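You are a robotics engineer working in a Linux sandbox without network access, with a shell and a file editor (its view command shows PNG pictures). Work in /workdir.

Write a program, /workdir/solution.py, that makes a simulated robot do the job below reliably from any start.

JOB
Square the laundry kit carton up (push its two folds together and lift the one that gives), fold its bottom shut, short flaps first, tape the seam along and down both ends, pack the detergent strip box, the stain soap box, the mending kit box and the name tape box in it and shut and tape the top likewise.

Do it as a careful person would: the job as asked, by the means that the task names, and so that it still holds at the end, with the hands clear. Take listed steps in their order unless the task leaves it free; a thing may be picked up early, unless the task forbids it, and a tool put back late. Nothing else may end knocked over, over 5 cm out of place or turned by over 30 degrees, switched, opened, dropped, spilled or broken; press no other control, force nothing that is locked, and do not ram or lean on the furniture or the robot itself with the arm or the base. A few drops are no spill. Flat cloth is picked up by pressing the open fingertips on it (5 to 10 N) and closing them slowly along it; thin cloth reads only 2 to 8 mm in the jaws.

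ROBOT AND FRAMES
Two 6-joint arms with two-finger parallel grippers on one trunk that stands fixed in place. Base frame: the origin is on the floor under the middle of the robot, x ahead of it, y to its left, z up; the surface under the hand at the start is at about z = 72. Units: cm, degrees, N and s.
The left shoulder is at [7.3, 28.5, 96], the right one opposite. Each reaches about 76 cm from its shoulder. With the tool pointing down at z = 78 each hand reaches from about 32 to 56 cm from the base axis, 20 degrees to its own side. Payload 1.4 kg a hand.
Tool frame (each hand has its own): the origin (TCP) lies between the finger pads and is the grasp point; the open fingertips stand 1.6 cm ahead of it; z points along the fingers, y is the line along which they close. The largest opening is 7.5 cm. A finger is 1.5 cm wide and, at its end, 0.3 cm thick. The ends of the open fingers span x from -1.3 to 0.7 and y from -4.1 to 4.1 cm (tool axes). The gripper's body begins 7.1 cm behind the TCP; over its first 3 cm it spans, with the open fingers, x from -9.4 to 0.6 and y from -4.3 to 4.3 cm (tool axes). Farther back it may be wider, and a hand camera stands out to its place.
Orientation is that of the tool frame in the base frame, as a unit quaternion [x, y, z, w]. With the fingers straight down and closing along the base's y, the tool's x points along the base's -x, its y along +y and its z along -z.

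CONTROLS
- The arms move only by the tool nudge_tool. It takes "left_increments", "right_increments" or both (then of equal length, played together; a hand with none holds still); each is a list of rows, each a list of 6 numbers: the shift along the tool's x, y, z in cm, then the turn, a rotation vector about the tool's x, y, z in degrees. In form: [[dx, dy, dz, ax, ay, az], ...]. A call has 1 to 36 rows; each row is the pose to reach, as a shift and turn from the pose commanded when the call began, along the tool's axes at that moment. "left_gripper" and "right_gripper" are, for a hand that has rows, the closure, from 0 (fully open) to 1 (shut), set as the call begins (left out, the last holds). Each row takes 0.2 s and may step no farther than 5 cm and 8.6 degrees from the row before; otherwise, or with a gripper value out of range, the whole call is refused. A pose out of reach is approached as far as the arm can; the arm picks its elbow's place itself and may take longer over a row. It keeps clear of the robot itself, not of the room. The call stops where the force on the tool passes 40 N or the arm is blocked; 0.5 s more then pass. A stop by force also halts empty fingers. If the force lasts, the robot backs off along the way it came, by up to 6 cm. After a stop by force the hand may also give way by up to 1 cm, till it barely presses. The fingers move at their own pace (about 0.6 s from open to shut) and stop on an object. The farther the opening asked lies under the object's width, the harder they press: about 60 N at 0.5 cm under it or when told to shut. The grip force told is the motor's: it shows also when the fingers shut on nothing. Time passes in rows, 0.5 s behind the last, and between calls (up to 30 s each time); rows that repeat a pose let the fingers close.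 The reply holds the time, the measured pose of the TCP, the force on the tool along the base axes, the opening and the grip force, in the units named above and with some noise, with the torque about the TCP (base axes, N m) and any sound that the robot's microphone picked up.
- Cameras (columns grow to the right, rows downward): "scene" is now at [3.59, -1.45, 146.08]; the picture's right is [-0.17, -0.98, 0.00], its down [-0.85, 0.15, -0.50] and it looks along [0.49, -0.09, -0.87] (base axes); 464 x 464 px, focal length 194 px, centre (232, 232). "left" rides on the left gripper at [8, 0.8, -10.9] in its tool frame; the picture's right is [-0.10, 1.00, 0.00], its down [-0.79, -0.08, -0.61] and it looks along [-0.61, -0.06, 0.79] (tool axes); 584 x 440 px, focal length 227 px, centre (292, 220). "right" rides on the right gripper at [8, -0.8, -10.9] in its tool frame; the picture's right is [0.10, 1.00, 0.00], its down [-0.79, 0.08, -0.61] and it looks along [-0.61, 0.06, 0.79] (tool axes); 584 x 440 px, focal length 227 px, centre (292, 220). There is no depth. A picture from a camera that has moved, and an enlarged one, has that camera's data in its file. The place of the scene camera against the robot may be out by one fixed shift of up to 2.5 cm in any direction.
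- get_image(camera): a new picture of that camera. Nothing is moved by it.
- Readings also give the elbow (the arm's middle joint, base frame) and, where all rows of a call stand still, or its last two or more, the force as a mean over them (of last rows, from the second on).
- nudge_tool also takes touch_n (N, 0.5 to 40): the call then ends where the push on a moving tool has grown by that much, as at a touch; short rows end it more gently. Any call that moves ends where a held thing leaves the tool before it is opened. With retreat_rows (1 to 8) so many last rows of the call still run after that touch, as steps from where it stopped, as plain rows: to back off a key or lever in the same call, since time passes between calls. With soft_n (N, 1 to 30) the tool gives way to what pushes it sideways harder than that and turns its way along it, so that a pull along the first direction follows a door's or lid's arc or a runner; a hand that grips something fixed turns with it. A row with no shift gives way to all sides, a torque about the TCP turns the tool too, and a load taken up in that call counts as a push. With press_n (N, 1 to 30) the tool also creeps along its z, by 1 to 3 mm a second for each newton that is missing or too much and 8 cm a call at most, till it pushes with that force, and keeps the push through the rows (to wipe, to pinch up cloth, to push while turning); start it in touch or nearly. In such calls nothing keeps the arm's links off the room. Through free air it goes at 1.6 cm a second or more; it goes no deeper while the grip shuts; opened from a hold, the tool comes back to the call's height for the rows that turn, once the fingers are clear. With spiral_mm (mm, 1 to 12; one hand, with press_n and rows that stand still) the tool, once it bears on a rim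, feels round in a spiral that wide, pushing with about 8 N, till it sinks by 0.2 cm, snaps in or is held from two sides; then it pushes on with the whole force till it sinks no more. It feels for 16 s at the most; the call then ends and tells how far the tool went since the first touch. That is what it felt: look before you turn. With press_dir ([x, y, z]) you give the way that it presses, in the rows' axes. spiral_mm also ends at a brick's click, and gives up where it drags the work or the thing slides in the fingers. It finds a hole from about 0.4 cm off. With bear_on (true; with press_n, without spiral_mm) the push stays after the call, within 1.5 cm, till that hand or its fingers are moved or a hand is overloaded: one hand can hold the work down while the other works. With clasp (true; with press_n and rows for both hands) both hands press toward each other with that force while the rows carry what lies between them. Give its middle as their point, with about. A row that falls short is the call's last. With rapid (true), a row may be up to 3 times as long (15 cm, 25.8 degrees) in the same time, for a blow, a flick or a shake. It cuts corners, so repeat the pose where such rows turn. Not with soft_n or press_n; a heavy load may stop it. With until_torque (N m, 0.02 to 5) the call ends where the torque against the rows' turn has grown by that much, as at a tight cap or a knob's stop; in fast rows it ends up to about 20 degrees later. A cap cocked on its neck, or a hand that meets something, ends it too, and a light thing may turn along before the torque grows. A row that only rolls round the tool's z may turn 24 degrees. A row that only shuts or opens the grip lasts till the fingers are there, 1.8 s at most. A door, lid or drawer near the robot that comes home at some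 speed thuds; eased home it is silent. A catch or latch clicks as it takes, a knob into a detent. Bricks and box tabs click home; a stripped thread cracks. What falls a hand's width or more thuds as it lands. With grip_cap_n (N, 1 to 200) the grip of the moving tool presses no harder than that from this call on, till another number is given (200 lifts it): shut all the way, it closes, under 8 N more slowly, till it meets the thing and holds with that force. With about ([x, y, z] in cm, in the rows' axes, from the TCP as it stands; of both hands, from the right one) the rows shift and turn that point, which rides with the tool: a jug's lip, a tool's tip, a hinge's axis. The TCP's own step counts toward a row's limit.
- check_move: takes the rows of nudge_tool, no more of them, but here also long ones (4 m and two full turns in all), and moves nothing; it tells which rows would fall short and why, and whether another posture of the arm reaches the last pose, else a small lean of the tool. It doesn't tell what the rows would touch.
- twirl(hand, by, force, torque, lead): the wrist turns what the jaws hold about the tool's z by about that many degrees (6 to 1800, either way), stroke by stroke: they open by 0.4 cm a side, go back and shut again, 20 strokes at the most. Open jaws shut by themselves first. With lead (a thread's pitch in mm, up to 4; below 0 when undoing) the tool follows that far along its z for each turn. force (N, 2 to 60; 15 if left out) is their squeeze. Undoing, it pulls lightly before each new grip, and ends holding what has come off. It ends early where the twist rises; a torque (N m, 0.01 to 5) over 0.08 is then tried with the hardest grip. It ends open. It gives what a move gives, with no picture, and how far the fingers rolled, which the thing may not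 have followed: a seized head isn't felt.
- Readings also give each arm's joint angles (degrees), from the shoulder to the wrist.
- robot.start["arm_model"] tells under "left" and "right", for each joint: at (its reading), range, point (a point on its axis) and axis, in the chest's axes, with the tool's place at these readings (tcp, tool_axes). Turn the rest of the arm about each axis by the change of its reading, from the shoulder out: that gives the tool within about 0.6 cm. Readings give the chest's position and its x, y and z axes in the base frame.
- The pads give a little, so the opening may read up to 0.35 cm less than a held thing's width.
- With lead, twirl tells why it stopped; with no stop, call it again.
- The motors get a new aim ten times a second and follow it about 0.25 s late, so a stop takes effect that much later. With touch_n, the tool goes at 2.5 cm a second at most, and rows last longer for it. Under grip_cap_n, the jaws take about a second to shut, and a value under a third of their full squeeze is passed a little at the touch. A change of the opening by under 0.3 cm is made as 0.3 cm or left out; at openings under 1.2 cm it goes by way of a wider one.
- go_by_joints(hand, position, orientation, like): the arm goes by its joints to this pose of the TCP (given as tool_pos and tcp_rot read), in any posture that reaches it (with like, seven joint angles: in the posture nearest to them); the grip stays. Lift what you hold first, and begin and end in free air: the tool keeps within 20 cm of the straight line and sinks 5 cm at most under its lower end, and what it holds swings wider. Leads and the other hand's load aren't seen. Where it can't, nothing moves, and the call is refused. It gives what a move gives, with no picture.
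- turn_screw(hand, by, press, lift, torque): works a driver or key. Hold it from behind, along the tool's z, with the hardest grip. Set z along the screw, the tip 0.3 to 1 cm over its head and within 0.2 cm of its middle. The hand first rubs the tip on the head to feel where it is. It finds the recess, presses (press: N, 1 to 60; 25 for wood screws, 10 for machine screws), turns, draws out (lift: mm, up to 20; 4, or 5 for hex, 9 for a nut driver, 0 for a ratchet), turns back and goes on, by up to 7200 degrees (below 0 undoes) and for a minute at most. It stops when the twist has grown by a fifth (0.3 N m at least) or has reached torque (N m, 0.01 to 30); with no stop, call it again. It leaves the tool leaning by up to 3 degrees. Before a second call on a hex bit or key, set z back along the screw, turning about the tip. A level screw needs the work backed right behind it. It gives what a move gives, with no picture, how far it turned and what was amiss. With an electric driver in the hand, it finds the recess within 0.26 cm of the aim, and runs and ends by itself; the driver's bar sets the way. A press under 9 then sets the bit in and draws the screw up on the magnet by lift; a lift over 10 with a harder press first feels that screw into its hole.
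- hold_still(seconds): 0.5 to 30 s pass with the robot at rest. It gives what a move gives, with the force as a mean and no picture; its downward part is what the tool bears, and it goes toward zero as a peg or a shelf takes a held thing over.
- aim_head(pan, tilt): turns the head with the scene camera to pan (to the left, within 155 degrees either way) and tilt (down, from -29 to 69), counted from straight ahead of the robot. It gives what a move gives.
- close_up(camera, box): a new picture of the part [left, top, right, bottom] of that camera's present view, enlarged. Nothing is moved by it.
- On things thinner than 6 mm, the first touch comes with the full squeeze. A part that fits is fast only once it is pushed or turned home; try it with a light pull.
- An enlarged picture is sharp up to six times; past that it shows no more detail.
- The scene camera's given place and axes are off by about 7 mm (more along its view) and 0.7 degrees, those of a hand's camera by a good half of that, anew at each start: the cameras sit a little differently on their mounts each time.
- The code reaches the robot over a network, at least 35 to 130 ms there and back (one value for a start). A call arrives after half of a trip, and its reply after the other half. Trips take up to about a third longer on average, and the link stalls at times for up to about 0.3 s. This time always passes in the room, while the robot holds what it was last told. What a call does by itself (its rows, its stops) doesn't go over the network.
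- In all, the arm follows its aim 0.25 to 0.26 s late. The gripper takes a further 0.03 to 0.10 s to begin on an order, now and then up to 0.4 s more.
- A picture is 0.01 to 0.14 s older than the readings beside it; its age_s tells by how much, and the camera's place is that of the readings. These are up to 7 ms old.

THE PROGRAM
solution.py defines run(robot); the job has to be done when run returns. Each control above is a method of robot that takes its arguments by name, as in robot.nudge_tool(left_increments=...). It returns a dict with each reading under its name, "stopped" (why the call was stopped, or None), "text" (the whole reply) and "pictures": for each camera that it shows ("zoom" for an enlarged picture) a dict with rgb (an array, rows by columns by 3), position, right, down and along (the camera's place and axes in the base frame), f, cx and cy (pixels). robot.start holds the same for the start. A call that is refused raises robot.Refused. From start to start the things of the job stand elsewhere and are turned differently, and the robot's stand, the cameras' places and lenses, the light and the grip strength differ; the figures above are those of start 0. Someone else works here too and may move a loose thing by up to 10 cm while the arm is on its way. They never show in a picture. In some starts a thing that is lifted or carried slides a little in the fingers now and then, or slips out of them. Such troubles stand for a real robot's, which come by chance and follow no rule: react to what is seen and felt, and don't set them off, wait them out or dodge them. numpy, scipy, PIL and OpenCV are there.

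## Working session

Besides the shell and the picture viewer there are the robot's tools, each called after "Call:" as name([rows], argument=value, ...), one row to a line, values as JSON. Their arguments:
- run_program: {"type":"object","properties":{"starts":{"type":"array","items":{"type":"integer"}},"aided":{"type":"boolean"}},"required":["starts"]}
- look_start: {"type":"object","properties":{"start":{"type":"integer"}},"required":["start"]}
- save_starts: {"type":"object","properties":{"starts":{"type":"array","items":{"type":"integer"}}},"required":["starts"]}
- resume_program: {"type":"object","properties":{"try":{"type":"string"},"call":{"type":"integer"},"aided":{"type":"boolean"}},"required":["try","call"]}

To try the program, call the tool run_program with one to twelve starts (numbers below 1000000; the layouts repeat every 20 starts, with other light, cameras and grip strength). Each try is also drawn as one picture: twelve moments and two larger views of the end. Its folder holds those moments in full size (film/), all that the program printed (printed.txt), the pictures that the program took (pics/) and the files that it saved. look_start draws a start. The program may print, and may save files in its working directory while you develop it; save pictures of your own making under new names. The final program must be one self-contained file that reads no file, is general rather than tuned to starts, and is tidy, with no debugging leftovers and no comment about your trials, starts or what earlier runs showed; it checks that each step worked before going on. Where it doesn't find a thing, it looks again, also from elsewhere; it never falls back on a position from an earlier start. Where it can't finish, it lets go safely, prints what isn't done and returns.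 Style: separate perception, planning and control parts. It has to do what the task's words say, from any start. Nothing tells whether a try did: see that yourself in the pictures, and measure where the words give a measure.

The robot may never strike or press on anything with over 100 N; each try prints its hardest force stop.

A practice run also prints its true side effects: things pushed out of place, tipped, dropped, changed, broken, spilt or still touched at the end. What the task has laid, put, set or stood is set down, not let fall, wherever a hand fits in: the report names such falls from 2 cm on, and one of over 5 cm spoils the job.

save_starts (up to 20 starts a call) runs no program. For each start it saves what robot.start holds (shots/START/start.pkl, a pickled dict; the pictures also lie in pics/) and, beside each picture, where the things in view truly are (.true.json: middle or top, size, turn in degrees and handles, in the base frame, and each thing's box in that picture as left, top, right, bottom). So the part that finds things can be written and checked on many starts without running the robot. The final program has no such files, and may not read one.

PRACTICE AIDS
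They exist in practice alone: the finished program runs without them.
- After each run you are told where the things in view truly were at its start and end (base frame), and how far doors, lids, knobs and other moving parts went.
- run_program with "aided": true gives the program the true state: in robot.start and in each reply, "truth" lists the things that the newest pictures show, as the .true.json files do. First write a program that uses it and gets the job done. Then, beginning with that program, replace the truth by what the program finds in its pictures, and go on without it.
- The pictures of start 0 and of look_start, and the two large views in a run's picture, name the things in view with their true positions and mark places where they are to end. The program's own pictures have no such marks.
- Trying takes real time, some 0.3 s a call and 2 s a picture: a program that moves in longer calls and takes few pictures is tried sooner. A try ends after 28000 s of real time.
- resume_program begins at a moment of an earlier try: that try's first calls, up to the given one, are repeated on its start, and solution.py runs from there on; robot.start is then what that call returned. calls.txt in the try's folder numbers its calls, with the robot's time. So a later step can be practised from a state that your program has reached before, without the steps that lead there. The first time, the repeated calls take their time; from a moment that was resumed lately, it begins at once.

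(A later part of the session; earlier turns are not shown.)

```bash
cd /workdir; cat lib/k_pack.py
```

```text
class Packing(Taping):
    """Putting the packets into the carton: two rows and two layers, toward its far end."""
    FLOOR, SQUEEZE = 0.76, 14.0
    SLOTS = {'detergent strip box': (3.5, 0.0), 'stain soap box': (-3.6, 0.0),  # aside of the seam, and over the floor
             'mending kit box': (3.0, 2.8), 'name tape box': (-3.0, 3.0)}

    @staticmethod
    def hand_on(packet, off, lean, tilt=0.0):
        """The hand's pose in a packet's frame, its fingertips `off` ahead of the middle."""
        return tip_at(tool_down(0, lean, tilt), [off, 0, max(0.65, 2 * packet.half[2] - 1.9) + 0.7 * packet.half[1] * sin(abs(tilt))])

    @staticmethod
    def gape(packet):
        return min(OPEN, 2 * packet.half[1] + 2.2)

    def picks(self, side, packet, leans, tilts, stiff=0.1):
        """The ranked ways (flip, off, lean, tilt) for a hand to take a packet; `stiff` is the cost of a degree of tilt."""
        def way(flip, *hold):
            T = packet.changed(yaw=packet['yaw'] + flip).foot @ self.hand_on(packet, *hold)
            return [T, shifted(T, 4 * Z)]

        options = [(abs(off) * 0.2 + abs(tilt) * stiff, (flip, off, lean, tilt))
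                   for flip, off, lean, tilt in itertools.product((0, 180), (0, 1.3, -1.3, -2.6), leans, tilts)]
        return self.ranked(side, options, way, self.gape(packet), but=[packet])

    def stowing(self, carton, packet, off, lean, tilt, along):
        """The hand's poses from over the carton down to the packet's place in it."""
        aside, layer = self.SLOTS[packet.name]
        S, floor = shifted(self.seam(carton), -carton.rim * Z), self.FLOOR + layer
        way = []
        for share, height, pitch in ((0.3, 19.3, 10), (0.3, 14.5, 3), (0.45, 10.5, 0), (0.7, floor + 3, 0), (1, floor, 0)):
            R = rot(X, math.copysign(tilt, aside)) @ rot(Y, -pitch)
            lift = packet.half[1] * sin(tilt) + packet.half[0] * sin(pitch)
            way.append(S @ pose(R, [along, aside * share, height + lift]) @ self.hand_on(packet, off, lean))
        return way

    def stows(self, side, carton, packet):
        """The ranked ways (off, lean, tilt, along) for a hand to put a packet in."""
        T, half = carton.parts()
        options = [(0.25 * abs(along - 2.3) + 0.03 * tilt, (off, lean, tilt, along)) for off, lean, tilt, along in
                   itertools.product((0, 1.3, -1.3, -2.6), (0, 6, 12, 18, 24), (8, 13, 18), np.arange(1.4, 4.0, 0.8))]
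        return self.ranked(side, options, lambda *c: self.stowing(carton, packet, *c), 2 * packet.half[1] + 0.3, but=[self.carton, packet],
                           touch=[Block(T[i], half[i]) for i in range(8)])

    def plan_packing(self, side, packet):
        """The merit, the room left, and a pick and a stow that go together."""
        best = {}
        for stow in self.stows(side, self.carton, packet)[::-1]:
            best[stow[2][:2]] = stow
        pairs = [(min(pick[1] + 1, stow[1]) + 0.3 * (pick[0] + stow[0]) - 0.08 * abs(pick[2][2] - lean), min(pick[1], stow[1]), pick[2], stow[2])
                 for pick in self.picks(side, packet, range(-6, 34, 6), (0, 7, -7))
                 for (off, lean), stow in best.items() if off == pick[2][1] and abs(pick[2][2] - lean) <= 12]
        return max(pairs, key=lambda pair: pair[0])

    def packing_spot(self):
        """The hand that packs, and the carton where that hand reaches into it best."""
        middle, plans = self.work_place(), []
        flared = self.carton.changed(**dict(zip(Carton.UPPER, (-28, -15) * 2)))
        side = 'left'
        for x, y, yaw in itertools.product((-1, 1.5), (3, 0, 6), (-32, -38, -26)):
            spot = flared.changed(x=middle[0] + x, y=middle[1] + y, yaw=yaw)
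            rooms = [self.stows(side, spot, Packet(0, 0, 0, name))[0][1] for name in list(Packet.KINDS)[:2]]
            plans.append((min(*rooms, 2.0) + min(self.clearance(spot), 3.0) - 0.001 * len(plans), side, spot))
        return max(plans, key=lambda plan: plan[0])[1:]

    def find_packet(self, name):
        """Find a packet near where it was last known, whichever side of it is up; None if it is not there."""
        last, views = self.packets[name], []
        others = self.loose([last])
        for attempt in range(4):
            side = min(self.arms, key=lambda side: np.linalg.norm(self.arms[side].kin.base - last.foot[:2, 3]) + 8 * (side == 'right'))
            points = apply(last.foot, CORNERS * (last.half + np.array([1, 1, 0]) * (5 + 4 * attempt)))
            taken = [view.posture for view in views if view.camera == side]
            fresh = self.look_from(side, points, unlike=taken, near=22 + 4 * attempt, far=36 + 5 * attempt), self.overview(points, 6 + 5 * attempt)
            views, fits = views[-2:] + [view for view in fresh if view is not None], []
            for up in (2, 1, 0):
                fits.append(fitted(Packet(last['x'], last['y'], last['yaw'], name, up), views, 12 + 7 * attempt, 90, others))
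                if fits[0][1] > 0.62:
                    break
            found, rating = max(fits, key=lambda fit: fit[1])
            if rating > 0.55 - 0.05 * attempt:
                self.packets[name] = found
                return found
        return None

    def lies_inside(self, side, name):
        """Whether a hand's camera, held over the carton, sees a packet's colour through its opening."""
        S = self.seam()
        options = variants((15, 25, 5, 35), (2, 0, 4), (11, 9.5, 13))

        def over(lean, along, up):
            return [S @ tip_at(tool_down(0, lean), [along, 0, up])]

        self.go(side, *over(*self.plan(side, options, over, -1.5, opening=OPEN, but=[self.carton])), OPEN, hold=2)
        view = self.view(side)
        opening = view.project(apply(S, [[x, y, 0] for x in np.arange(-10, 10, 0.3) for y in np.arange(-6.6, 6.7, 0.3)]))
        print('  inside', *[f'{100 * view.look_up(view.colour((c,)) * view.clear, opening).mean():.1f}' for _, c in Packet.KINDS.values()])
        return view.look_up(view.colour(Packet.KINDS[name][1:]) * view.clear, opening).mean() > 0.012

    def topple(self, packet):
        """Push a packet that stands on edge over onto its face."""
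        height, others = 2 * packet.half[2], self.obstacles([packet])

        def way(toward, yaw, lean):
            R, ahead = tool_down(yaw, lean), packet.foot[:3, 1] * toward
            start = packet.foot[:3, 3] + (height - 1.0) * Z - ahead * (packet.half[1] + bulge(R, ahead, 1.0))
            return [tip_at(R, start + ahead * along + up * Z) for along, up in ((-1.5, 5), (-1.5, 0), (0.7 * height, 0), (0.7 * height, 5))]

        def crowded(toward):
            landing = np.array([[*apply(packet.foot, [0, toward * (packet.half[1] + height / 2), 1]), height / 2]])
            return max(0.0, 1 - min(other.distance(landing) for other in others))

        options = [(cost + crowded(choice[0]), choice) for cost, choice in variants((1, -1), (0, 30, -30, 60, -60), (15, 0, 30, 45))]
        side, (_, left, choice, _) = max(((side, self.ranked(side, options, way, but=[packet])[0]) for side in self.arms), key=lambda plan: plan[1][0])
        if left < -1.0:
            raise Failed(f'the {packet.name} is out of reach')
        self.go(side, way(*choice)[0], 0.0)
        self.move(**{side: way(*choice)[1:]}, speed=4)

    def take(self, side, packet, flip, *hold):
        """Grip a packet gently and lift it."""
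        arm, packet = self.arms[side], packet.changed(yaw=packet['yaw'] + flip)
        T, self.packets[packet.name] = packet.foot @ self.hand_on(packet, *hold), packet
        self.go(side, shifted(T, 5.5 * Z), self.gape(packet))
        self.confirm(packet)
        self.servo(**{side: shifted(T, 3.2 * Z)}, tries=1, speed=8)
        self.move(**{side: shifted(arm.aim, -3.2 * Z)}, speed=2.5, touch_n=7)
        if arm.tip[2] - apply(T, TIP)[2] < 0.9:
            self.move(**{side: arm.aim}, grip={side: 0.0}, grip_cap_n=self.SQUEEZE, hold=7)
        if abs(arm.width - 2 * packet.half[1]) > 0.7:
            self.release(side, OPEN, shifted(T, 7 * Z))
            raise Upset(f'the {packet.name} was not gripped')
        centres = np.linspace(-1, 1, 3)[:, None] * (packet.half[0] - packet.half[1], 0, 0) + packet.half * Z
        arm.held, arm.hold = self.packets.pop(packet.name), inv(packet.foot) @ T
        arm.load = placed(inv(arm.hold), np.column_stack([centres, np.full(3, packet.half[1] + 0.5)]))
        self.move(**{side: shifted(arm.aim, 5 * Z)}, speed=8)

    def set_down(self, side, packet):
        T = packet.foot @ self.arms[side].hold
        self.go(side, shifted(T, 4 * Z), speed=18)
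        self.move(**{side: shifted(T, -1.5 * Z)}, speed=2.5, touch_n=5)
        self.packets[packet.name] = packet
        self.release(side, self.gape(packet), shifted(self.arms[side].aim, 6 * Z))

    def stow(self, side, packet, choice, short_of):
        """Lower the held packet to its place, or at most `short_of` cm short of it, and let go."""
        arm, way = self.arms[side], self.stowing(self.carton, packet, *choice)
        self.go(side, way[0], speed=18)
        self.confirm(self.carton)
        self.servo(**{side: way[1]}, tries=1, speed=6)
        lag = arm.aim[:3, 3] - arm.pose[:3, 3]
        self.move(**{side: [shifted(T, lag) for T in way[2:-1] + [shifted(way[-1], -0.8 * Z)]]}, speed=2.5, touch_n=6)
        depth = arm.pose[2, 3] - way[-1][2, 3]
        print('  stow', np.array(choice), 'depth', round(depth, 1))
        rising = [T for T in way[::-1] if T[2, 3] > arm.pose[2, 3] + 1] or [way[0]]
        if depth > short_of:
            self.move(**{side: rising}, speed=8)
            raise Upset(f'something in the carton is in the way of the {packet.name}')
        self.packets[packet.name] = packet.changed(x=self.carton['x'], y=self.carton['y'])
        self.release(side, min(OPEN, arm.width + 1.0), rising)

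    def relay(self, packet, packer):
        """Move a packet to where the packing hand takes it better."""
        plans = [(side, self.picks(side, packet, range(-12, 48, 6), (0, 8, -8, 16, -16, 22, -22), 0.05)[0]) for side in self.arms]
        side, (_, left, pick, _) = max(plans, key=lambda plan: plan[1][0] + 1.5 * (plan[0] == packer))
        if left < -1.5:
            raise Failed(f'the {packet.name} is out of reach')
        spots = [packet.changed(x=x, y=y, yaw=yaw) for yaw in range(-90, 91, 30) for x, y, _ in
                 apply(self.board.foot, [[x, y, 0] for x in range(-10, 11, 4) for y in range(-38, 39, 4)])]
        things = self.obstacles([packet])
        spots = [(0.01 * math.dist(spot.foot[:2, 3], packet.foot[:2, 3]), (spot,)) for spot in spots
                 if min(thing.distance(np.column_stack([spot.corners(), np.zeros(8)])) for thing in things) > 3]
        merits = {}
        for hand, T in ((side, self.hand_on(packet, *pick[1:])), (packer, self.hand_on(packet, 0, 12))):
            for merit, _, (spot,), _ in self.ranked(hand, spots, lambda spot: [spot.foot @ T, shifted(spot.foot @ T, 5 * Z)], OPEN, but=[packet]):
                merits[spot] = min(merits.get(spot, 99), merit)
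        self.take(side, packet, *pick)
        self.set_down(side, max(merits, key=merits.get))

    def pack(self, name, side, spot):
        """Find a packet, bring it nearer if need be, and put it in the carton."""
        self.shift_to(spot['x'], spot['y'], self.carton['yaw'] + wrapped(spot['yaw'] - self.carton['yaw'], 180), (3.5, 10))
        for attempt in range(6):
            near = math.dist(self.packets[name].foot[:2, 3], self.carton.foot[:2, 3]) < 18
            inside = near and self.lies_inside(side, name)
            packet = None if inside else self.find_packet(name)
            if packet is None:
                if not (inside or self.lies_inside(side, name)):
                    raise Failed(f'the {name} is not found')
                del self.packets[name]
                return
            if packet.up != 2:
                self.topple(packet)
                continue
            _, left, pick, stow = self.plan_packing(side, packet)
            print('  pack', name[:5], round(left, 1), pick)
            if left < -0.3 and attempt < 2:
                self.relay(packet, side)
            else:
                self.take(side, packet, *pick)
                self.stow(side, packet, stow, min(1.9 + 0.9 * self.upsets, 3.7))
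        raise Failed(f'the {name} is not packed')
```

Call:
run_program(starts=[22,23,24,26,28,31])

```text
start 22: the program ran to its end; ended at 1803 s after 804 calls; force stops 0; side effects: none; picture: runs/113_start22/film.png
truly, at the start (base frame, cm): laundry kit carton middle [34.8, -2.1, 73.1], turned -90.0 degrees; detergent strip box middle [54.9, 22.7, 74.1], turned 0.0 degrees; laundry kit carton inside top [30.4, -2.0, 80.7], turned -90.0 degrees; stain soap box middle [39.9, 16.8, 74.4], turned -84.0 degrees; mending kit box middle [31.0, 20.4, 74.0], turned -87.0 degrees; name tape box middle [33.1, 32.0, 74.1], turned -91.0 degrees; laundry kit carton front bottom flap middle [25.9, -2.0, 73.1], turned to 0.0 degrees (shut 90.0, open 0.0); laundry kit carton left bottom flap middle [26.3, 1.5, 73.7], turned to 0.0 degrees (shut 90.0, open 0.0); laundry kit carton back bottom flap middle [25.8, -17.0, 74.0], turned to 0.0 degrees (shut 90.0, open 0.0); laundry kit carton left wall middle [34.8, 1.4, 73.7], turned to 2.0 degrees (shut 90.0, open 0.0); laundry kit carton back wall middle [34.7, -17.1, 74.0], turned to 178.0 degrees (shut 90.0, open 0.0); black work board middle [35.7, -10.6, 72.4], turned -90.0 degrees; laundry kit carton right bottom flap middle [26.2, -20.5, 73.3], turned to -0.0 degrees (shut 90.0, open 0.0); laundry kit carton right wall middle [34.7, -20.6, 73.3], turned to 2.0 degrees (shut 90.0, open 0.0); laundry kit carton left top flap middle [43.3, 1.4, 73.7], turned to 0.0 degrees (shut 90.0, open 0.0); laundry kit carton front top flap middle [43.7, -2.2, 73.1], turned to 0.0 degrees (shut 90.0, open 0.0)
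truly, at the end (base frame, cm): laundry kit carton middle [37.2, 0.2, 78.1], turned -15.0 degrees; detergent strip box middle [39.8, -5.3, 75.0], turned -15.0 degrees; stain soap box middle [36.2, -10.2, 75.0], turned -16.0 degrees; mending kit box middle [39.7, -5.0, 77.5], turned -17.0 degrees; name tape box middle [34.8, -9.4, 77.6], turned 165.0 degrees; laundry kit carton front top flap middle [37.6, 1.4, 86.8], turned to -19.8 degrees (shut 90.0, open 0.0); laundry kit carton left top flap middle [27.9, -5.3, 82.1], turned to 100.4 degrees (shut 90.0, open 0.0); laundry kit carton back top flap middle [32.6, -15.8, 86.8], turned to -19.9 degrees (shut 90.0, open 0.0); laundry kit carton left wall middle [24.3, -4.2, 78.1], turned to 90.6 degrees (shut 90.0, open 0.0); laundry kit carton back wall middle [33.0, -14.6, 78.1], turned to 89.4 degrees (shut 90.0, open 0.0); laundry kit carton left bottom flap middle [28.0, -5.3, 73.8], turned to 94.8 degrees (shut 90.0, open 0.0); laundry kit carton right top flap middle [42.4, -9.2, 84.0], turned to 71.6 degrees (shut 90.0, open 0.0); laundry kit carton front bottom flap middle [36.2, -3.5, 73.1], turned to 90.0 degrees (shut 90.0, open 0.0); laundry kit carton back bottom flap middle [34.0, -10.9, 73.1], turned to 90.0 degrees (shut 90.0, open 0.0); black work board middle [35.7, -10.5, 72.4], turned -90.0 degrees; laundry kit carton right wall middle [45.9, -10.2, 78.1], turned to 90.6 degrees (shut 90.0, open 0.0)
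truly, parts that move: laundry kit carton front bottom flap turns from 90 (shut) to 0 (open) degrees: 0 at the start, -36.6 to 90.8 on the way, 90 at the end; laundry kit carton left bottom flap turns from 90 (shut) to 0 (open) degrees: 0 at the start, 0 to 161 on the way, 94.8 at the end; laundry kit carton back bottom flap turns from 90 (shut) to 0 (open) degrees: 0 at the start, -40.3 to 90.7 on the way, 90 at the end; laundry kit carton left wall turns from 90 (shut) to 0 (open) degrees: 2 at the start, 2 to 134.9 on the way, 90.6 at the end; laundry kit carton back wall turns from 90 (shut) to 0 (open) degrees: 178 at the start, 45.1 to 178 on the way, 89.4 at the end; laundry kit carton right bottom flap turns from 90 (shut) to 0 (open) degrees: -0 at the start, -0 to 163 on the way, 89.7 at the end; laundry kit carton right wall turns from 90 (shut) to 0 (open) degrees: 2 at the start, 2 to 134.9 on the way, 90.6 at the end; laundry kit carton left top flap turns from 90 (shut) to 0 (open) degrees: 0 at the start, -58.2 to 165.2 on the way, 100.4 at the end
#803 1800s <lambd | 36,-7/-17 90,70,-23,90,-20 
Stopped: the flaps do not fold shut. Not done: fold the top shut; tape the top; put the tape gun back.

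start 23: the program ran to its end; ended at 1536 s after 770 calls; force stops 0; side effects: none; picture: runs/113_start23/film.png
truly, at the start (base frame, cm): laundry kit carton middle [38.3, -7.0, 73.1], turned -90.0 degrees; detergent strip box middle [53.9, 16.2, 74.3], turned 46.0 degrees; laundry kit carton inside top [33.8, -6.9, 80.7], turned -90.0 degrees; stain soap box middle [42.5, 17.5, 74.4], turned -93.0 degrees; mending kit box middle [34.5, 15.6, 74.0], turned -87.0 degrees; name tape box middle [32.4, 25.0, 74.1], turned -21.0 degrees; laundry kit carton back wall middle [38.2, -22.0, 74.0], turned to 178.0 degrees (shut 90.0, open 0.0); black work board middle [39.2, -15.5, 72.4], turned -90.0 degrees; laundry kit carton back bottom flap middle [29.3, -21.9, 74.0], turned to 0.0 degrees (shut 90.0, open 0.0); laundry kit carton left wall middle [38.3, -3.5, 73.7], turned to 2.0 degrees (shut 90.0, open 0.0); laundry kit carton front bottom flap middle [29.4, -6.9, 73.1], turned to 0.0 degrees (shut 90.0, open 0.0); laundry kit carton back top flap middle [47.1, -22.0, 74.0], turned to 0.0 degrees (shut 90.0, open 0.0); laundry kit carton left bottom flap middle [29.8, -3.4, 73.7], turned to 0.0 degrees (shut 90.0, open 0.0); laundry kit carton front top flap middle [47.2, -7.0, 73.1], turned to 0.0 degrees (shut 90.0, open 0.0); laundry kit carton left top flap middle [46.8, -3.5, 73.7], turned to 0.0 degrees (shut 90.0, open 0.0); carton leaflet middle [70.5, -18.1, 85.3], turned -97.0 degrees
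truly, at the end (base frame, cm): laundry kit carton middle [32.2, -16.7, 78.1], turned 144.0 degrees; laundry kit carton front top flap middle [34.4, -13.6, 83.2], turned to 90.3 degrees (shut 90.0, open 0.0); laundry kit carton right top flap middle [30.6, -5.8, 82.8], turned to 90.0 degrees (shut 90.0, open 0.0); laundry kit carton left top flap middle [42.3, -14.8, 82.2], turned to 100.0 degrees (shut 90.0, open 0.0); laundry kit carton back top flap middle [38.5, -7.0, 83.2], turned to 90.3 degrees (shut 90.0, open 0.0); laundry kit carton right wall middle [27.4, -3.6, 78.1], turned to 87.4 degrees (shut 90.0, open 0.0); laundry kit carton left wall middle [45.5, -16.9, 78.1], turned to 87.4 degrees (shut 90.0, open 0.0); black work board middle [39.3, -15.5, 72.4], turned -90.0 degrees; laundry kit carton back wall middle [40.7, -3.9, 78.1], turned to 92.6 degrees (shut 90.0, open 0.0); red tape gun middle [39.4, -48.4, 75.8], turned 0.0 degrees
truly, parts that move: laundry kit carton back wall turns from 90 (shut) to 0 (open) degrees: 178 at the start, 45.4 to 178 on the way, 92.6 at the end; laundry kit carton back bottom flap turns from 90 (shut) to 0 (open) degrees: 0 at the start, -39.9 to 90.5 on the way, 90 at the end; laundry kit carton left wall turns from 90 (shut) to 0 (open) degrees: 2 at the start, 2 to 134.6 on the way, 87.4 at the end; laundry kit carton front bottom flap turns from 90 (shut) to 0 (open) degrees: 0 at the start, -33.3 to 90.6 on the way, 90 at the end; laundry kit carton back top flap turns from 90 (shut) to 0 (open) degrees: 0 at the start, -39.2 to 90.3 on the way, 90.3 at the end; laundry kit carton left bottom flap turns from 90 (shut) to 0 (open) degrees: 0 at the start, 0 to 163.5 on the way, 96 at the end; laundry kit carton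 front top flap turns from 90 (shut) to 0 (open) degrees: 0 at the start, -37.1 to 90.4 on the way, 90.3 at the end; laundry kit carton left top flap turns from 90 (shut) to 0 (open) degrees: 0 at the start, -59.2 to 164.6 on the way, 100 at the end
#746 1497s tape_e | 37,-11/-38 90,90,90,90,90 rip snap
#770 1535s finish | 37,-11/-38 90,90,90,90,90

start 24: the program ran to its end; ended at 2061 s after 955 calls; force stops 1, the hardest at 40 N; side effects: none; picture: runs/113_start24/film.png
truly, at the start (base frame, cm): laundry kit carton middle [39.4, -11.1, 73.1], turned -87.0 degrees; detergent strip box middle [50.8, 8.8, 74.3], turned 100.0 degrees; laundry kit carton inside top [35.0, -11.3, 80.7], turned -87.0 degrees; stain soap box middle [48.2, 23.4, 74.4], turned -94.0 degrees; mending kit box middle [31.5, 13.5, 74.0], turned 153.0 degrees; name tape box middle [29.4, 22.9, 74.1], turned 175.0 degrees; laundry kit carton left bottom flap middle [30.8, -7.9, 73.7], turned to 0.0 degrees (shut 90.0, open 0.0); laundry kit carton front bottom flap middle [30.6, -11.5, 73.1], turned to 0.0 degrees (shut 90.0, open 0.0); laundry kit carton left wall middle [39.3, -7.6, 73.7], turned to 2.0 degrees (shut 90.0, open 0.0); laundry kit carton back bottom flap middle [31.2, -26.4, 74.0], turned to 0.0 degrees (shut 90.0, open 0.0); black work board middle [40.8, -19.5, 72.4], turned -87.0 degrees; laundry kit carton back wall middle [40.1, -26.0, 74.0], turned to 178.0 degrees (shut 90.0, open 0.0); laundry kit carton left top flap middle [47.8, -7.2, 73.7], turned to 0.0 degrees (shut 90.0, open 0.0); laundry kit carton front top flap middle [48.3, -10.7, 73.1], turned to 0.0 degrees (shut 90.0, open 0.0); laundry kit carton right wall middle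 [40.2, -29.6, 73.3], turned to 2.0 degrees (shut 90.0, open 0.0); laundry kit carton back top flap middle [49.0, -25.7, 74.0], turned to 0.0 degrees (shut 90.0, open 0.0)
truly, at the end (base frame, cm): laundry kit carton middle [40.1, -1.7, 78.1], turned -22.0 degrees; detergent strip box middle [42.8, -6.8, 75.0], turned 157.0 degrees; stain soap box middle [38.0, -12.3, 75.0], turned 158.0 degrees; mending kit box middle [42.1, -7.2, 77.5], turned 157.0 degrees; name tape box middle [37.2, -11.5, 77.6], turned 160.0 degrees; laundry kit carton front top flap middle [40.6, -0.5, 86.8], turned to -19.3 degrees (shut 90.0, open 0.0); laundry kit carton left top flap middle [30.6, -5.9, 81.8], turned to 105.1 degrees (shut 90.0, open 0.0); laundry kit carton back top flap middle [34.4, -17.5, 86.7], turned to -23.4 degrees (shut 90.0, open 0.0); laundry kit carton left wall middle [27.2, -4.7, 78.1], turned to 87.4 degrees (shut 90.0, open 0.0); laundry kit carton right top flap middle [44.5, -11.9, 84.0], turned to 71.7 degrees (shut 90.0, open 0.0); laundry kit carton left bottom flap middle [30.7, -6.0, 73.9], turned to 96.7 degrees (shut 90.0, open 0.0); laundry kit carton front bottom flap middle [38.7, -5.2, 73.1], turned to 90.0 degrees (shut 90.0, open 0.0); laundry kit carton back wall middle [34.9, -16.1, 78.1], turned to 92.6 degrees (shut 90.0, open 0.0); laundry kit carton right wall middle [47.9, -13.1, 78.1], turned to 87.4 degrees (shut 90.0, open 0.0); laundry kit carton right bottom flap middle [44.3, -11.8, 73.4], turned to 89.7 degrees (shut 90.0, open 0.0); black work board middle [40.8, -19.4, 72.4], turned -87.0 degrees
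truly, parts that move: laundry kit carton left bottom flap turns from 90 (shut) to 0 (open) degrees: 0 at the start, 0 to 164.4 on the way, 96.7 at the end; laundry kit carton front bottom flap turns from 90 (shut) to 0 (open) degrees: 0 at the start, -40.6 to 90.6 on the way, 90 at the end; laundry kit carton left wall turns from 90 (shut) to 0 (open) degrees: 2 at the start, 2 to 134.9 on the way, 87.4 at the end; laundry kit carton back bottom flap turns from 90 (shut) to 0 (open) degrees: 0 at the start, -45.7 to 90.6 on the way, 90 at the end; laundry kit carton back wall turns from 90 (shut) to 0 (open) degrees: 178 at the start, 45.1 to 178 on the way, 92.6 at the end; laundry kit carton left top flap turns from 90 (shut) to 0 (open) degrees: 0 at the start, -57.5 to 172 on the way, 105.1 at the end; laundry kit carton front top flap turns from 90 (shut) to 0 (open) degrees: 0 at the start, -37.6 to 5.2 on the way, -19.3 at the end; laundry kit carton right wall turns from 90 (shut) to 0 (open) degrees: 2 at the start, 2 to 134.9 on the way, 87.4 at the end
#954 2058s <lambd | 37,-9/-22 90,70,-18,90,-24 
Stopped: the flaps do not fold shut. Not done: fold the top shut; tape the top; put the tape gun back.

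start 26: the program ran to its end; ended at 1731 s after 755 calls; force stops 0; side effects: none; picture: runs/113_start26/film.png
truly, at the start (base frame, cm): laundry kit carton middle [35.7, -9.1, 73.1], turned -91.0 degrees; detergent strip box middle [46.7, 16.0, 74.3], turned 88.0 degrees; laundry kit carton inside top [31.2, -9.0, 80.7], turned -91.0 degrees; stain soap box middle [36.3, 22.6, 74.4], turned -13.0 degrees; mending kit box middle [32.1, 13.4, 74.0], turned -88.0 degrees; name tape box middle [35.2, 5.3, 74.1], turned 179.0 degrees; laundry kit carton back wall middle [35.4, -24.1, 74.0], turned to 178.0 degrees (shut 90.0, open 0.0); black work board middle [36.5, -17.6, 72.4], turned -91.0 degrees; laundry kit carton back bottom flap middle [26.5, -23.9, 74.0], turned to 0.0 degrees (shut 90.0, open 0.0); laundry kit carton back top flap middle [44.3, -24.3, 74.0], turned to 0.0 degrees (shut 90.0, open 0.0); laundry kit carton left wall middle [35.8, -5.6, 73.7], turned to 2.0 degrees (shut 90.0, open 0.0); laundry kit carton front bottom flap middle [26.8, -9.0, 73.1], turned to 0.0 degrees (shut 90.0, open 0.0); laundry kit carton front top flap middle [44.6, -9.3, 73.1], turned to 0.0 degrees (shut 90.0, open 0.0); laundry kit carton left bottom flap middle [27.3, -5.5, 73.7], turned to 0.0 degrees (shut 90.0, open 0.0); laundry kit carton left top flap middle [44.3, -5.8, 73.7], turned to 0.0 degrees (shut 90.0, open 0.0); carton leaflet middle [69.0, -8.7, 85.3], turned -87.0 degrees
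truly, at the end (base frame, cm): laundry kit carton middle [31.8, -17.8, 78.1], turned 154.0 degrees; detergent strip box middle [39.1, -9.4, 75.0], turned 155.0 degrees; laundry kit carton inside top [35.1, -10.8, 73.7], turned 154.0 degrees; stain soap box middle [36.4, -14.8, 75.0], turned -25.0 degrees; mending kit box middle [39.5, -9.6, 77.5], turned -26.0 degrees; name tape box middle [34.2, -13.1, 77.6], turned 155.0 degrees; laundry kit carton front top flap middle [31.2, -19.0, 86.8], turned to -20.9 degrees (shut 90.0, open 0.0); laundry kit carton left top flap middle [41.9, -14.1, 84.0], turned to 71.7 degrees (shut 90.0, open 0.0); laundry kit carton left wall middle [45.2, -15.7, 78.1], turned to 89.8 degrees (shut 90.0, open 0.0); black work board middle [36.5, -17.5, 72.4], turned -91.0 degrees; laundry kit carton front bottom flap middle [33.4, -14.3, 73.1], turned to 90.0 degrees (shut 90.0, open 0.0); laundry kit carton right top flap middle [28.4, -7.6, 82.1], turned to 100.4 degrees (shut 90.0, open 0.0); laundry kit carton back top flap middle [39.0, -2.8, 86.8], turned to -18.6 degrees (shut 90.0, open 0.0); laundry kit carton left bottom flap middle [41.7, -14.0, 73.4], turned to 89.7 degrees (shut 90.0, open 0.0); laundry kit carton right bottom flap middle [28.4, -7.6, 73.9], turned to 96.2 degrees (shut 90.0, open 0.0); laundry kit carton right wall middle [25.0, -6.0, 78.1], turned to 89.8 degrees (shut 90.0, open 0.0)
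truly, parts that move: laundry kit carton back wall turns from 90 (shut) to 0 (open) degrees: 178 at the start, 45.4 to 178 on the way, 90.2 at the end; laundry kit carton back bottom flap turns from 90 (shut) to 0 (open) degrees: 0 at the start, -40.1 to 91 on the way, 90 at the end; laundry kit carton back top flap turns from 90 (shut) to 0 (open) degrees: 0 at the start, -37.8 to 2.5 on the way, -18.6 at the end; laundry kit carton left wall turns from 90 (shut) to 0 (open) degrees: 2 at the start, 2 to 134.6 on the way, 89.8 at the end; laundry kit carton front bottom flap turns from 90 (shut) to 0 (open) degrees: 0 at the start, -35.4 to 91 on the way, 90 at the end; laundry kit carton front top flap turns from 90 (shut) to 0 (open) degrees: 0 at the start, -41.7 to 4 on the way, -20.9 at the end; laundry kit carton left bottom flap turns from 90 (shut) to 0 (open) degrees: 0 at the start, 0 to 164.9 on the way, 89.7 at the end; laundry kit carton left top flap turns from 90 (shut) to 0 (open) degrees: 0 at the start, -60.2 to 119.3 on the way, 71.7 at the end
#754 1728s <lambd | 35,-10/-24 90,90,-22,70,-20 
Stopped: the flaps do not fold shut. Not done: fold the top shut; tape the top; put the tape gun back.

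start 28: the program ran to its end; ended at 2067 s after 963 calls; force stops 0; side effects: none; picture: runs/113_start28/film.png
truly, at the start (base frame, cm): laundry kit carton middle [41.3, -7.6, 73.1], turned -92.0 degrees; detergent strip box middle [54.7, 11.9, 74.3], turned 163.0 degrees; laundry kit carton inside top [36.9, -7.4, 80.7], turned -92.0 degrees; stain soap box middle [46.0, 26.6, 74.4], turned -52.0 degrees; mending kit box middle [38.2, 15.0, 74.0], turned -89.0 degrees; name tape box middle [34.9, 7.2, 74.1], turned 1.0 degrees; laundry kit carton back bottom flap middle [31.8, -22.2, 74.0], turned to 0.0 degrees (shut 90.0, open 0.0); laundry kit carton front bottom flap middle [32.5, -7.2, 73.1], turned to 0.0 degrees (shut 90.0, open 0.0); laundry kit carton left bottom flap middle [33.0, -3.7, 73.7], turned to 0.0 degrees (shut 90.0, open 0.0); laundry kit carton left wall middle [41.5, -4.1, 73.7], turned to 2.0 degrees (shut 90.0, open 0.0); laundry kit carton back wall middle [40.7, -22.6, 74.0], turned to 178.0 degrees (shut 90.0, open 0.0); laundry kit carton right bottom flap middle [32.1, -25.7, 73.3], turned to -0.0 degrees (shut 90.0, open 0.0); black work board middle [42.0, -16.1, 72.4], turned -92.0 degrees; laundry kit carton right wall middle [40.6, -26.1, 73.3], turned to 2.0 degrees (shut 90.0, open 0.0); laundry kit carton left top flap middle [50.0, -4.4, 73.7], turned to 0.0 degrees (shut 90.0, open 0.0); laundry kit carton back top flap middle [49.6, -22.9, 74.0], turned to 0.0 degrees (shut 90.0, open 0.0)
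truly, at the end (base frame, cm): laundry kit carton middle [35.0, -15.6, 78.1], turned 147.0 degrees; laundry kit carton right top flap middle [32.8, -4.8, 82.8], turned to 90.0 degrees (shut 90.0, open 0.0); laundry kit carton back top flap middle [40.7, -5.5, 83.2], turned to 90.3 degrees (shut 90.0, open 0.0); laundry kit carton front top flap middle [37.1, -12.4, 83.2], turned to 90.3 degrees (shut 90.0, open 0.0); laundry kit carton right wall middle [29.5, -2.9, 78.1], turned to 87.4 degrees (shut 90.0, open 0.0); laundry kit carton back wall middle [42.8, -2.3, 78.1], turned to 92.6 degrees (shut 90.0, open 0.0); laundry kit carton left top flap middle [45.0, -13.1, 82.1], turned to 100.1 degrees (shut 90.0, open 0.0); black work board middle [42.0, -16.1, 72.4], turned -92.0 degrees; laundry kit carton left wall middle [48.3, -15.0, 78.1], turned to 87.4 degrees (shut 90.0, open 0.0)
truly, parts that move: laundry kit carton back bottom flap turns from 90 (shut) to 0 (open) degrees: 0 at the start, -36.1 to 90.6 on the way, 90 at the end; laundry kit carton front bottom flap turns from 90 (shut) to 0 (open) degrees: 0 at the start, -39.8 to 90.6 on the way, 90 at the end; laundry kit carton left bottom flap turns from 90 (shut) to 0 (open) degrees: 0 at the start, 0 to 165.4 on the way, 89.7 at the end; laundry kit carton left wall turns from 90 (shut) to 0 (open) degrees: 2 at the start, 2 to 134.9 on the way, 87.4 at the end; laundry kit carton back wall turns from 90 (shut) to 0 (open) degrees: 178 at the start, 45.1 to 178 on the way, 92.6 at the end; laundry kit carton right bottom flap turns from 90 (shut) to 0 (open) degrees: -0 at the start, -0 to 161.1 on the way, 89.7 at the end; laundry kit carton right wall turns from 90 (shut) to 0 (open) degrees: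 2 at the start, 2 to 134.9 on the way, 87.4 at the end; laundry kit carton left top flap turns from 90 (shut) to 0 (open) degrees: 0 at the start, -65.8 to 164.6 on the way, 100.1 at the end
#942 2031s tape_e | 38,-10/-34 90,90,90,90,90 rip snap
#963 2067s finish | 38,-10/-34 90,90,90,90,90

start 31: the program ran to its end; ended at 1963 s after 887 calls; force stops 1, the hardest at 43 N; side effects: none; picture: runs/113_start31/film.png
truly, at the start (base frame, cm): laundry kit carton middle [35.2, -8.9, 73.1], turned -89.0 degrees; detergent strip box middle [43.7, 13.5, 74.3], turned 75.0 degrees; laundry kit carton inside top [30.7, -9.0, 80.7], turned -89.0 degrees; stain soap box middle [36.5, 25.5, 74.4], turned 18.0 degrees; mending kit box middle [30.9, 13.5, 74.0], turned -86.0 degrees; name tape box middle [23.7, 7.9, 74.1], turned -93.0 degrees; laundry kit carton back wall middle [35.3, -23.9, 74.0], turned to 178.0 degrees (shut 90.0, open 0.0); black work board middle [36.3, -17.4, 72.4], turned -89.0 degrees; laundry kit carton back top flap middle [44.2, -23.8, 74.0], turned to 0.0 degrees (shut 90.0, open 0.0); laundry kit carton left wall middle [35.1, -5.4, 73.7], turned to 2.0 degrees (shut 90.0, open 0.0); laundry kit carton back bottom flap middle [26.5, -24.0, 74.0], turned to 0.0 degrees (shut 90.0, open 0.0); laundry kit carton right wall middle [35.4, -27.4, 73.3], turned to 2.0 degrees (shut 90.0, open 0.0); laundry kit carton front top flap middle [44.1, -8.8, 73.1], turned to 0.0 degrees (shut 90.0, open 0.0); laundry kit carton front bottom flap middle [26.3, -9.0, 73.1], turned to 0.0 degrees (shut 90.0, open 0.0); laundry kit carton left top flap middle [43.6, -5.3, 73.7], turned to 0.0 degrees (shut 90.0, open 0.0);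 laundry kit carton right top flap middle [43.9, -27.3, 73.3], turned to -0.0 degrees (shut 90.0, open 0.0)
truly, at the end (base frame, cm): laundry kit carton middle [40.3, 2.8, 78.1], turned -24.0 degrees; detergent strip box middle [42.3, -2.3, 75.0], turned 158.0 degrees; laundry kit carton inside top [37.1, -4.2, 73.7], turned -24.0 degrees; stain soap box middle [40.3, -7.2, 75.1], turned -22.0 degrees; mending kit box middle [42.7, -1.9, 77.5], turned -21.0 degrees; name tape box middle [41.4, -6.0, 77.8], turned -20.0 degrees; laundry kit carton front top flap middle [41.2, 4.7, 86.4], turned to -33.0 degrees (shut 90.0, open 0.0); laundry kit carton left top flap middle [30.3, -1.1, 82.2], turned to 99.9 degrees (shut 90.0, open 0.0); laundry kit carton back top flap middle [32.4, -14.5, 84.0], turned to -78.1 degrees (shut 90.0, open 0.0); laundry kit carton left wall middle [26.9, 0.4, 78.1], turned to 90.3 degrees (shut 90.0, open 0.0); laundry kit carton right top flap middle [44.0, -7.2, 84.0], turned to 71.7 degrees (shut 90.0, open 0.0); laundry kit carton left bottom flap middle [30.4, -1.1, 73.9], turned to 96.5 degrees (shut 90.0, open 0.0); laundry kit carton front bottom flap middle [38.7, -0.6, 73.1], turned to 90.0 degrees (shut 90.0, open 0.0); laundry kit carton back wall middle [33.9, -11.1, 78.1], turned to 89.7 degrees (shut 90.0, open 0.0); laundry kit carton right wall middle [47.3, -8.8, 78.1], turned to 90.3 degrees (shut 90.0, open 0.0); laundry kit carton back bottom flap middle [35.5, -7.7, 73.1], turned to 90.0 degrees (shut 90.0, open 0.0)
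truly, parts that move: laundry kit carton back wall turns from 90 (shut) to 0 (open) degrees: 178 at the start, 45.3 to 178 on the way, 89.7 at the end; laundry kit carton back top flap turns from 90 (shut) to 0 (open) degrees: 0 at the start, -170 to 12.5 on the way, -78.1 at the end; laundry kit carton left wall turns from 90 (shut) to 0 (open) degrees: 2 at the start, 2 to 134.7 on the way, 90.3 at the end; laundry kit carton back bottom flap turns from 90 (shut) to 0 (open) degrees: 0 at the start, -36.7 to 90.8 on the way, 90 at the end; laundry kit carton right wall turns from 90 (shut) to 0 (open) degrees: 2 at the start, 2 to 134.7 on the way, 90.3 at the end; laundry kit carton front top flap turns from 90 (shut) to 0 (open) degrees: 0 at the start, -61.8 to 2.9 on the way, -33 at the end; laundry kit carton front bottom flap turns from 90 (shut) to 0 (open) degrees: 0 at the start, -40.1 to 90.7 on the way, 90 at the end; laundry kit carton left top flap turns from 90 (shut) to 0 (open) degrees: 0 at the start, -64.5 to 163.8 on the way, 99.9 at the end
#886 1960s <lambd | 37,-4/-25 90,70,-31,90,-29 
Stopped: the flaps do not fold shut. Not done: fold the top shut; tape the top; put the tape gun back.
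```

```bash
cd /workdir; for s in 22 23 28 31; do echo == $s; grep -v "edge\|inside\|pinch" runs/113_start$s/log.txt | cut -c1-170 | tail -n 32; done
```

```text
== 22
  pair -99.0 ((0, 38, 0, 0.6), (60, 38, 0, 0.6))
  tip {-541: np.float64(2.0), -361: np.float64(1.0)}
  tip {-548: np.float64(2.6)}
#416 848s <lambd | 37,-8/82 90,0,0,0,0 
  fill left 36 -2 -26
  pair -99.0 ((0, 38, 0, 0.6), (60, 28, 0, 0.9))
#434 889s shift_ | 36,-2/-30 90,0,0,0,0 
#465 936s open_w | 36,-2/-31 90,-31,-22,-30,-21 
  pack deter 1.3 (0, -2.6, 24, 0)
  confirm detergent strip box 0.72 0.72 [0. 0.] 3
  stow [-2.6 12.  13.   3.8] depth -0.1
#487 978s pack | 36,-2/-31 90,-31,-22,-30,-21 
  pack stain 2.7 (0, -1.3, 6, 0)
  confirm stain soap box 0.69 0.74 [1.3 6. ] 2
  stow [-1.3  6.  18.   2.2] depth 3.1
something in the carton is in the way of the stain soap box; trying again
  pack stain 2.7 (0, -1.3, 6, 0)
  confirm stain soap box 0.71 0.69 [0.3 6.5] 2
  stow [-1.3  6.  18.   2.2] depth 2.8
something in the carton is in the way of the stain soap box; trying again
  pack stain 2.7 (0, -1.3, 6, 0)
  confirm stain soap box 0.72 0.7 [0.  6.5] 2
  stow [-1.3  6.  18.   2.2] depth 2.9
#565 1113s pack | 36,-2/-31 90,-31,-22,-30,-21 
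  pack mendi 2.4 (0, -2.6, 24, 0)
  stow [-2.6 12.  13.   3.8] depth 0.2
#586 1150s pack | 36,-2/-31 90,-31,-22,-30,-21 
  pack name  4.0 (180, -2.6, 0, 0)
  stow [-2.6  0.  18.   1.4] depth -0.1
#607 1188s pack | 36,-2/-31 90,-31,-22,-30,-21 
#803 1800s <lambd | 36,-7/-17 90,70,-23,90,-20 
Stopped: the flaps do not fold shut. Not done: fold the top shut; tape the top; put the tape gun back.
== 23
  pair -99.0 ((-60, 28, -30, 0.6), (0, 38, 0, 0.6))
#399 793s shift_ | 39,-4/-24 90,0,0,0,0 
#430 844s open_w | 38,-4/-26 90,-35,-17,-29,-20 
  pack deter 1.3 (0, -1.3, 12, -7)
  stow [-1.3 12.  13.   3. ] depth 0.8
#453 885s pack | 38,-4/-26 90,-35,-17,-29,-20 
  fit stain  0.51 2 1
  fit stain  0.28 2 0
  pack stain 1.6 (0, -1.3, 6, -7)
  confirm stain soap box 0.71 0.76 [0.2 6. ] 3
  stow [-1.3  6.  18.   2.2] depth 0.2
#475 923s pack | 38,-4/-26 90,-35,-17,-29,-20 
  pack mendi 1.8 (0, -2.6, 24, 0)
  confirm mending kit box 0.65 0.71 [0.4 6.5] 3
  stow [-2.6 12.  13.   3.8] depth -0.2
#497 960s pack | 38,-4/-26 90,-35,-17,-29,-20 
  pack name  3.9 (0, 1.3, 12, 0)
  confirm name tape box 0.58 0.81 [0.8 0. ] 3
  stow [ 1.3 12.  13.   1.4] depth 0.1
#519 996s pack | 38,-4/-26 90,-35,-17,-29,-20 
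  confirm carton 0.72 0.73 [0. 2.] 3
#587 1185s <lambd | 37,-10/-22 90,90,53,90,51 
  tape 37 -10 -42 3.0 [ 42. -45.  30.]
  lid [1.61 1.02] ['rip', 'rip, rip, rip']
#636 L p=28.8,-5.4,84.5 c=28.8,-5.4,84.5 F=-0,1,-1 w=7.5  STOP ow 4: the arm would meet the other arm; short by 1.8 cm and 3. q=[ 58.  19. 114.  17.  95.  13.]
  taped True 1.0
#654 1318s tape_e | 36,-10/-34 90,90,90,90,90 rip snap
  confirm tape gun 0.74 0.74 [0.5 0. ] 3
  lid [3.17 1.01] ['rip', 'rip, rip, rip, rip']
  taped True 1.0
#746 1497s tape_e | 37,-11/-38 90,90,90,90,90 rip snap
#770 1535s finish | 37,-11/-38 90,90,90,90,90 
== 28
  pack stain 1.9 (0, 1.3, 18, 7)
  confirm stain soap box 0.49 0.49 [0. 0.] 3
  stow [ 1.3 18.  13.   2.2] depth 3.0
something in the carton is in the way of the stain soap box; trying again
!! limit left [48. 46. 37. 67. 88. 23.]
  fit stain  0.37 2 1
  fit stain  0.27 2 0
  pack stain 1.9 (0, 1.3, 18, 7)
  confirm stain soap box 0.57 0.58 [0.2 0. ] 3
  stow [ 1.3 18.  13.   2.2] depth 2.3
#579 1142s pack | 38,-10/-30 90,-34,-19,-34,-21 
  pack mendi 1.8 (0, 0, 24, 0)
  stow [ 0.  24.   8.   3.8] depth 0.2
#601 1176s pack | 38,-10/-30 90,-34,-19,-34,-21 
  pack name  -0.8 (0, 1.3, 18, -7)
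  confirm name tape box 0.74 0.78 [0.2 0. ] 2
  pack name  3.3 (0, 1.3, 18, 0)
  confirm name tape box 0.73 0.76 [0. 6.] 3
  stow [ 1.3 18.  18.   2.2] depth 0.3
#640 1238s pack | 38,-10/-30 90,-34,-19,-34,-21 
  confirm carton 0.74 0.76 [0.5 0. ] 3
#802 1741s <lambd | 37,-10/-28 90,90,53,90,52 
  tape 38 -9 -42 4.0 [ 42. -47.  29.]
  confirm tape gun 0.64 0.63 [0.5 3. ] 2
  lid [2.9  0.88] ['rip', 'rip, rip, rip, rip']
  taped True 1.0
#863 1869s tape_e | 38,-9/-39 90,90,90,90,90 rip snap
  confirm tape gun 0.52 0.52 [0.1 0.2] 2
  lid [3.54 0.73] ['rip', 'rip', 'rip, rip, rip, rip']
  taped True 1.0
#942 2031s tape_e | 38,-10/-34 90,90,90,90,90 rip snap
#963 2067s finish | 38,-10/-34 90,90,90,90,90 
== 31
  stow [ 0.  18.  18.   3.8] depth 3.4
something in the carton is in the way of the stain soap box; trying again
  fit stain  0.41 2 1
  fit stain  0.44 2 0
  pack stain 2.2 (0, -1.3, 12, 0)
  confirm stain soap box 0.66 0.66 [0. 0.] 3
  stow [-1.3 12.  18.   3. ] depth 3.4
something in the carton is in the way of the stain soap box; trying again
!! limit left [49. 45. 39. 72. 77. 16.]
  fit stain  0.41 2 1
  fit stain  0.38 2 0
  pack stain 2.1 (0, 0, 18, 0)
  confirm stain soap box 0.66 0.66 [0. 0.] 3
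  stow [ 0.  18.  18.   3.8] depth 3.5
#624 1249s pack | 35,-11/-40 90,-29,-21,-34,-21 
  pack mendi 1.5 (0, -1.3, 18, 0)
  stow [-1.3 18.   8.   3.8] depth 0.5
#646 1287s pack | 35,-11/-40 90,-29,-21,-34,-21 
  pack name  0.4 (0, -2.6, 24, 7)
the name tape box was not gripped; trying again
  pack name  0.6 (0, -1.3, 30, 7)
  stow [-1.3 18.   8.   3.8] depth 0.4
#689 1361s pack | 35,-11/-40 90,-29,-21,-34,-21 
  confirm carton 0.74 0.73 [0. 2.] 3
#699 L p=39.4,-5.9,83.5 c=39.4,-5.9,83.5 F=-1,-0,5 R p=27.7,-17.5,80.3 c=27.7,-17.5,80.3 F=-1,-1,2  STOP in row 3 (left hand): the force on the tool passed its limit a
  confirm carton 0.72 0.72 [0. 2.] 3
  confirm carton 0.67 0.68 [0.1 2. ] 3
  confirm carton 0.68 0.69 [0. 2.] 3
  confirm carton 0.69 0.69 [0. 2.] 3
  confirm carton 0.73 0.75 [0. 4.] 3
#886 1960s <lambd | 37,-4/-25 90,70,-31,90,-29 
Stopped: the flaps do not fold shut. Not done: fold the top shut; tape the top; put the tape gun back.
```

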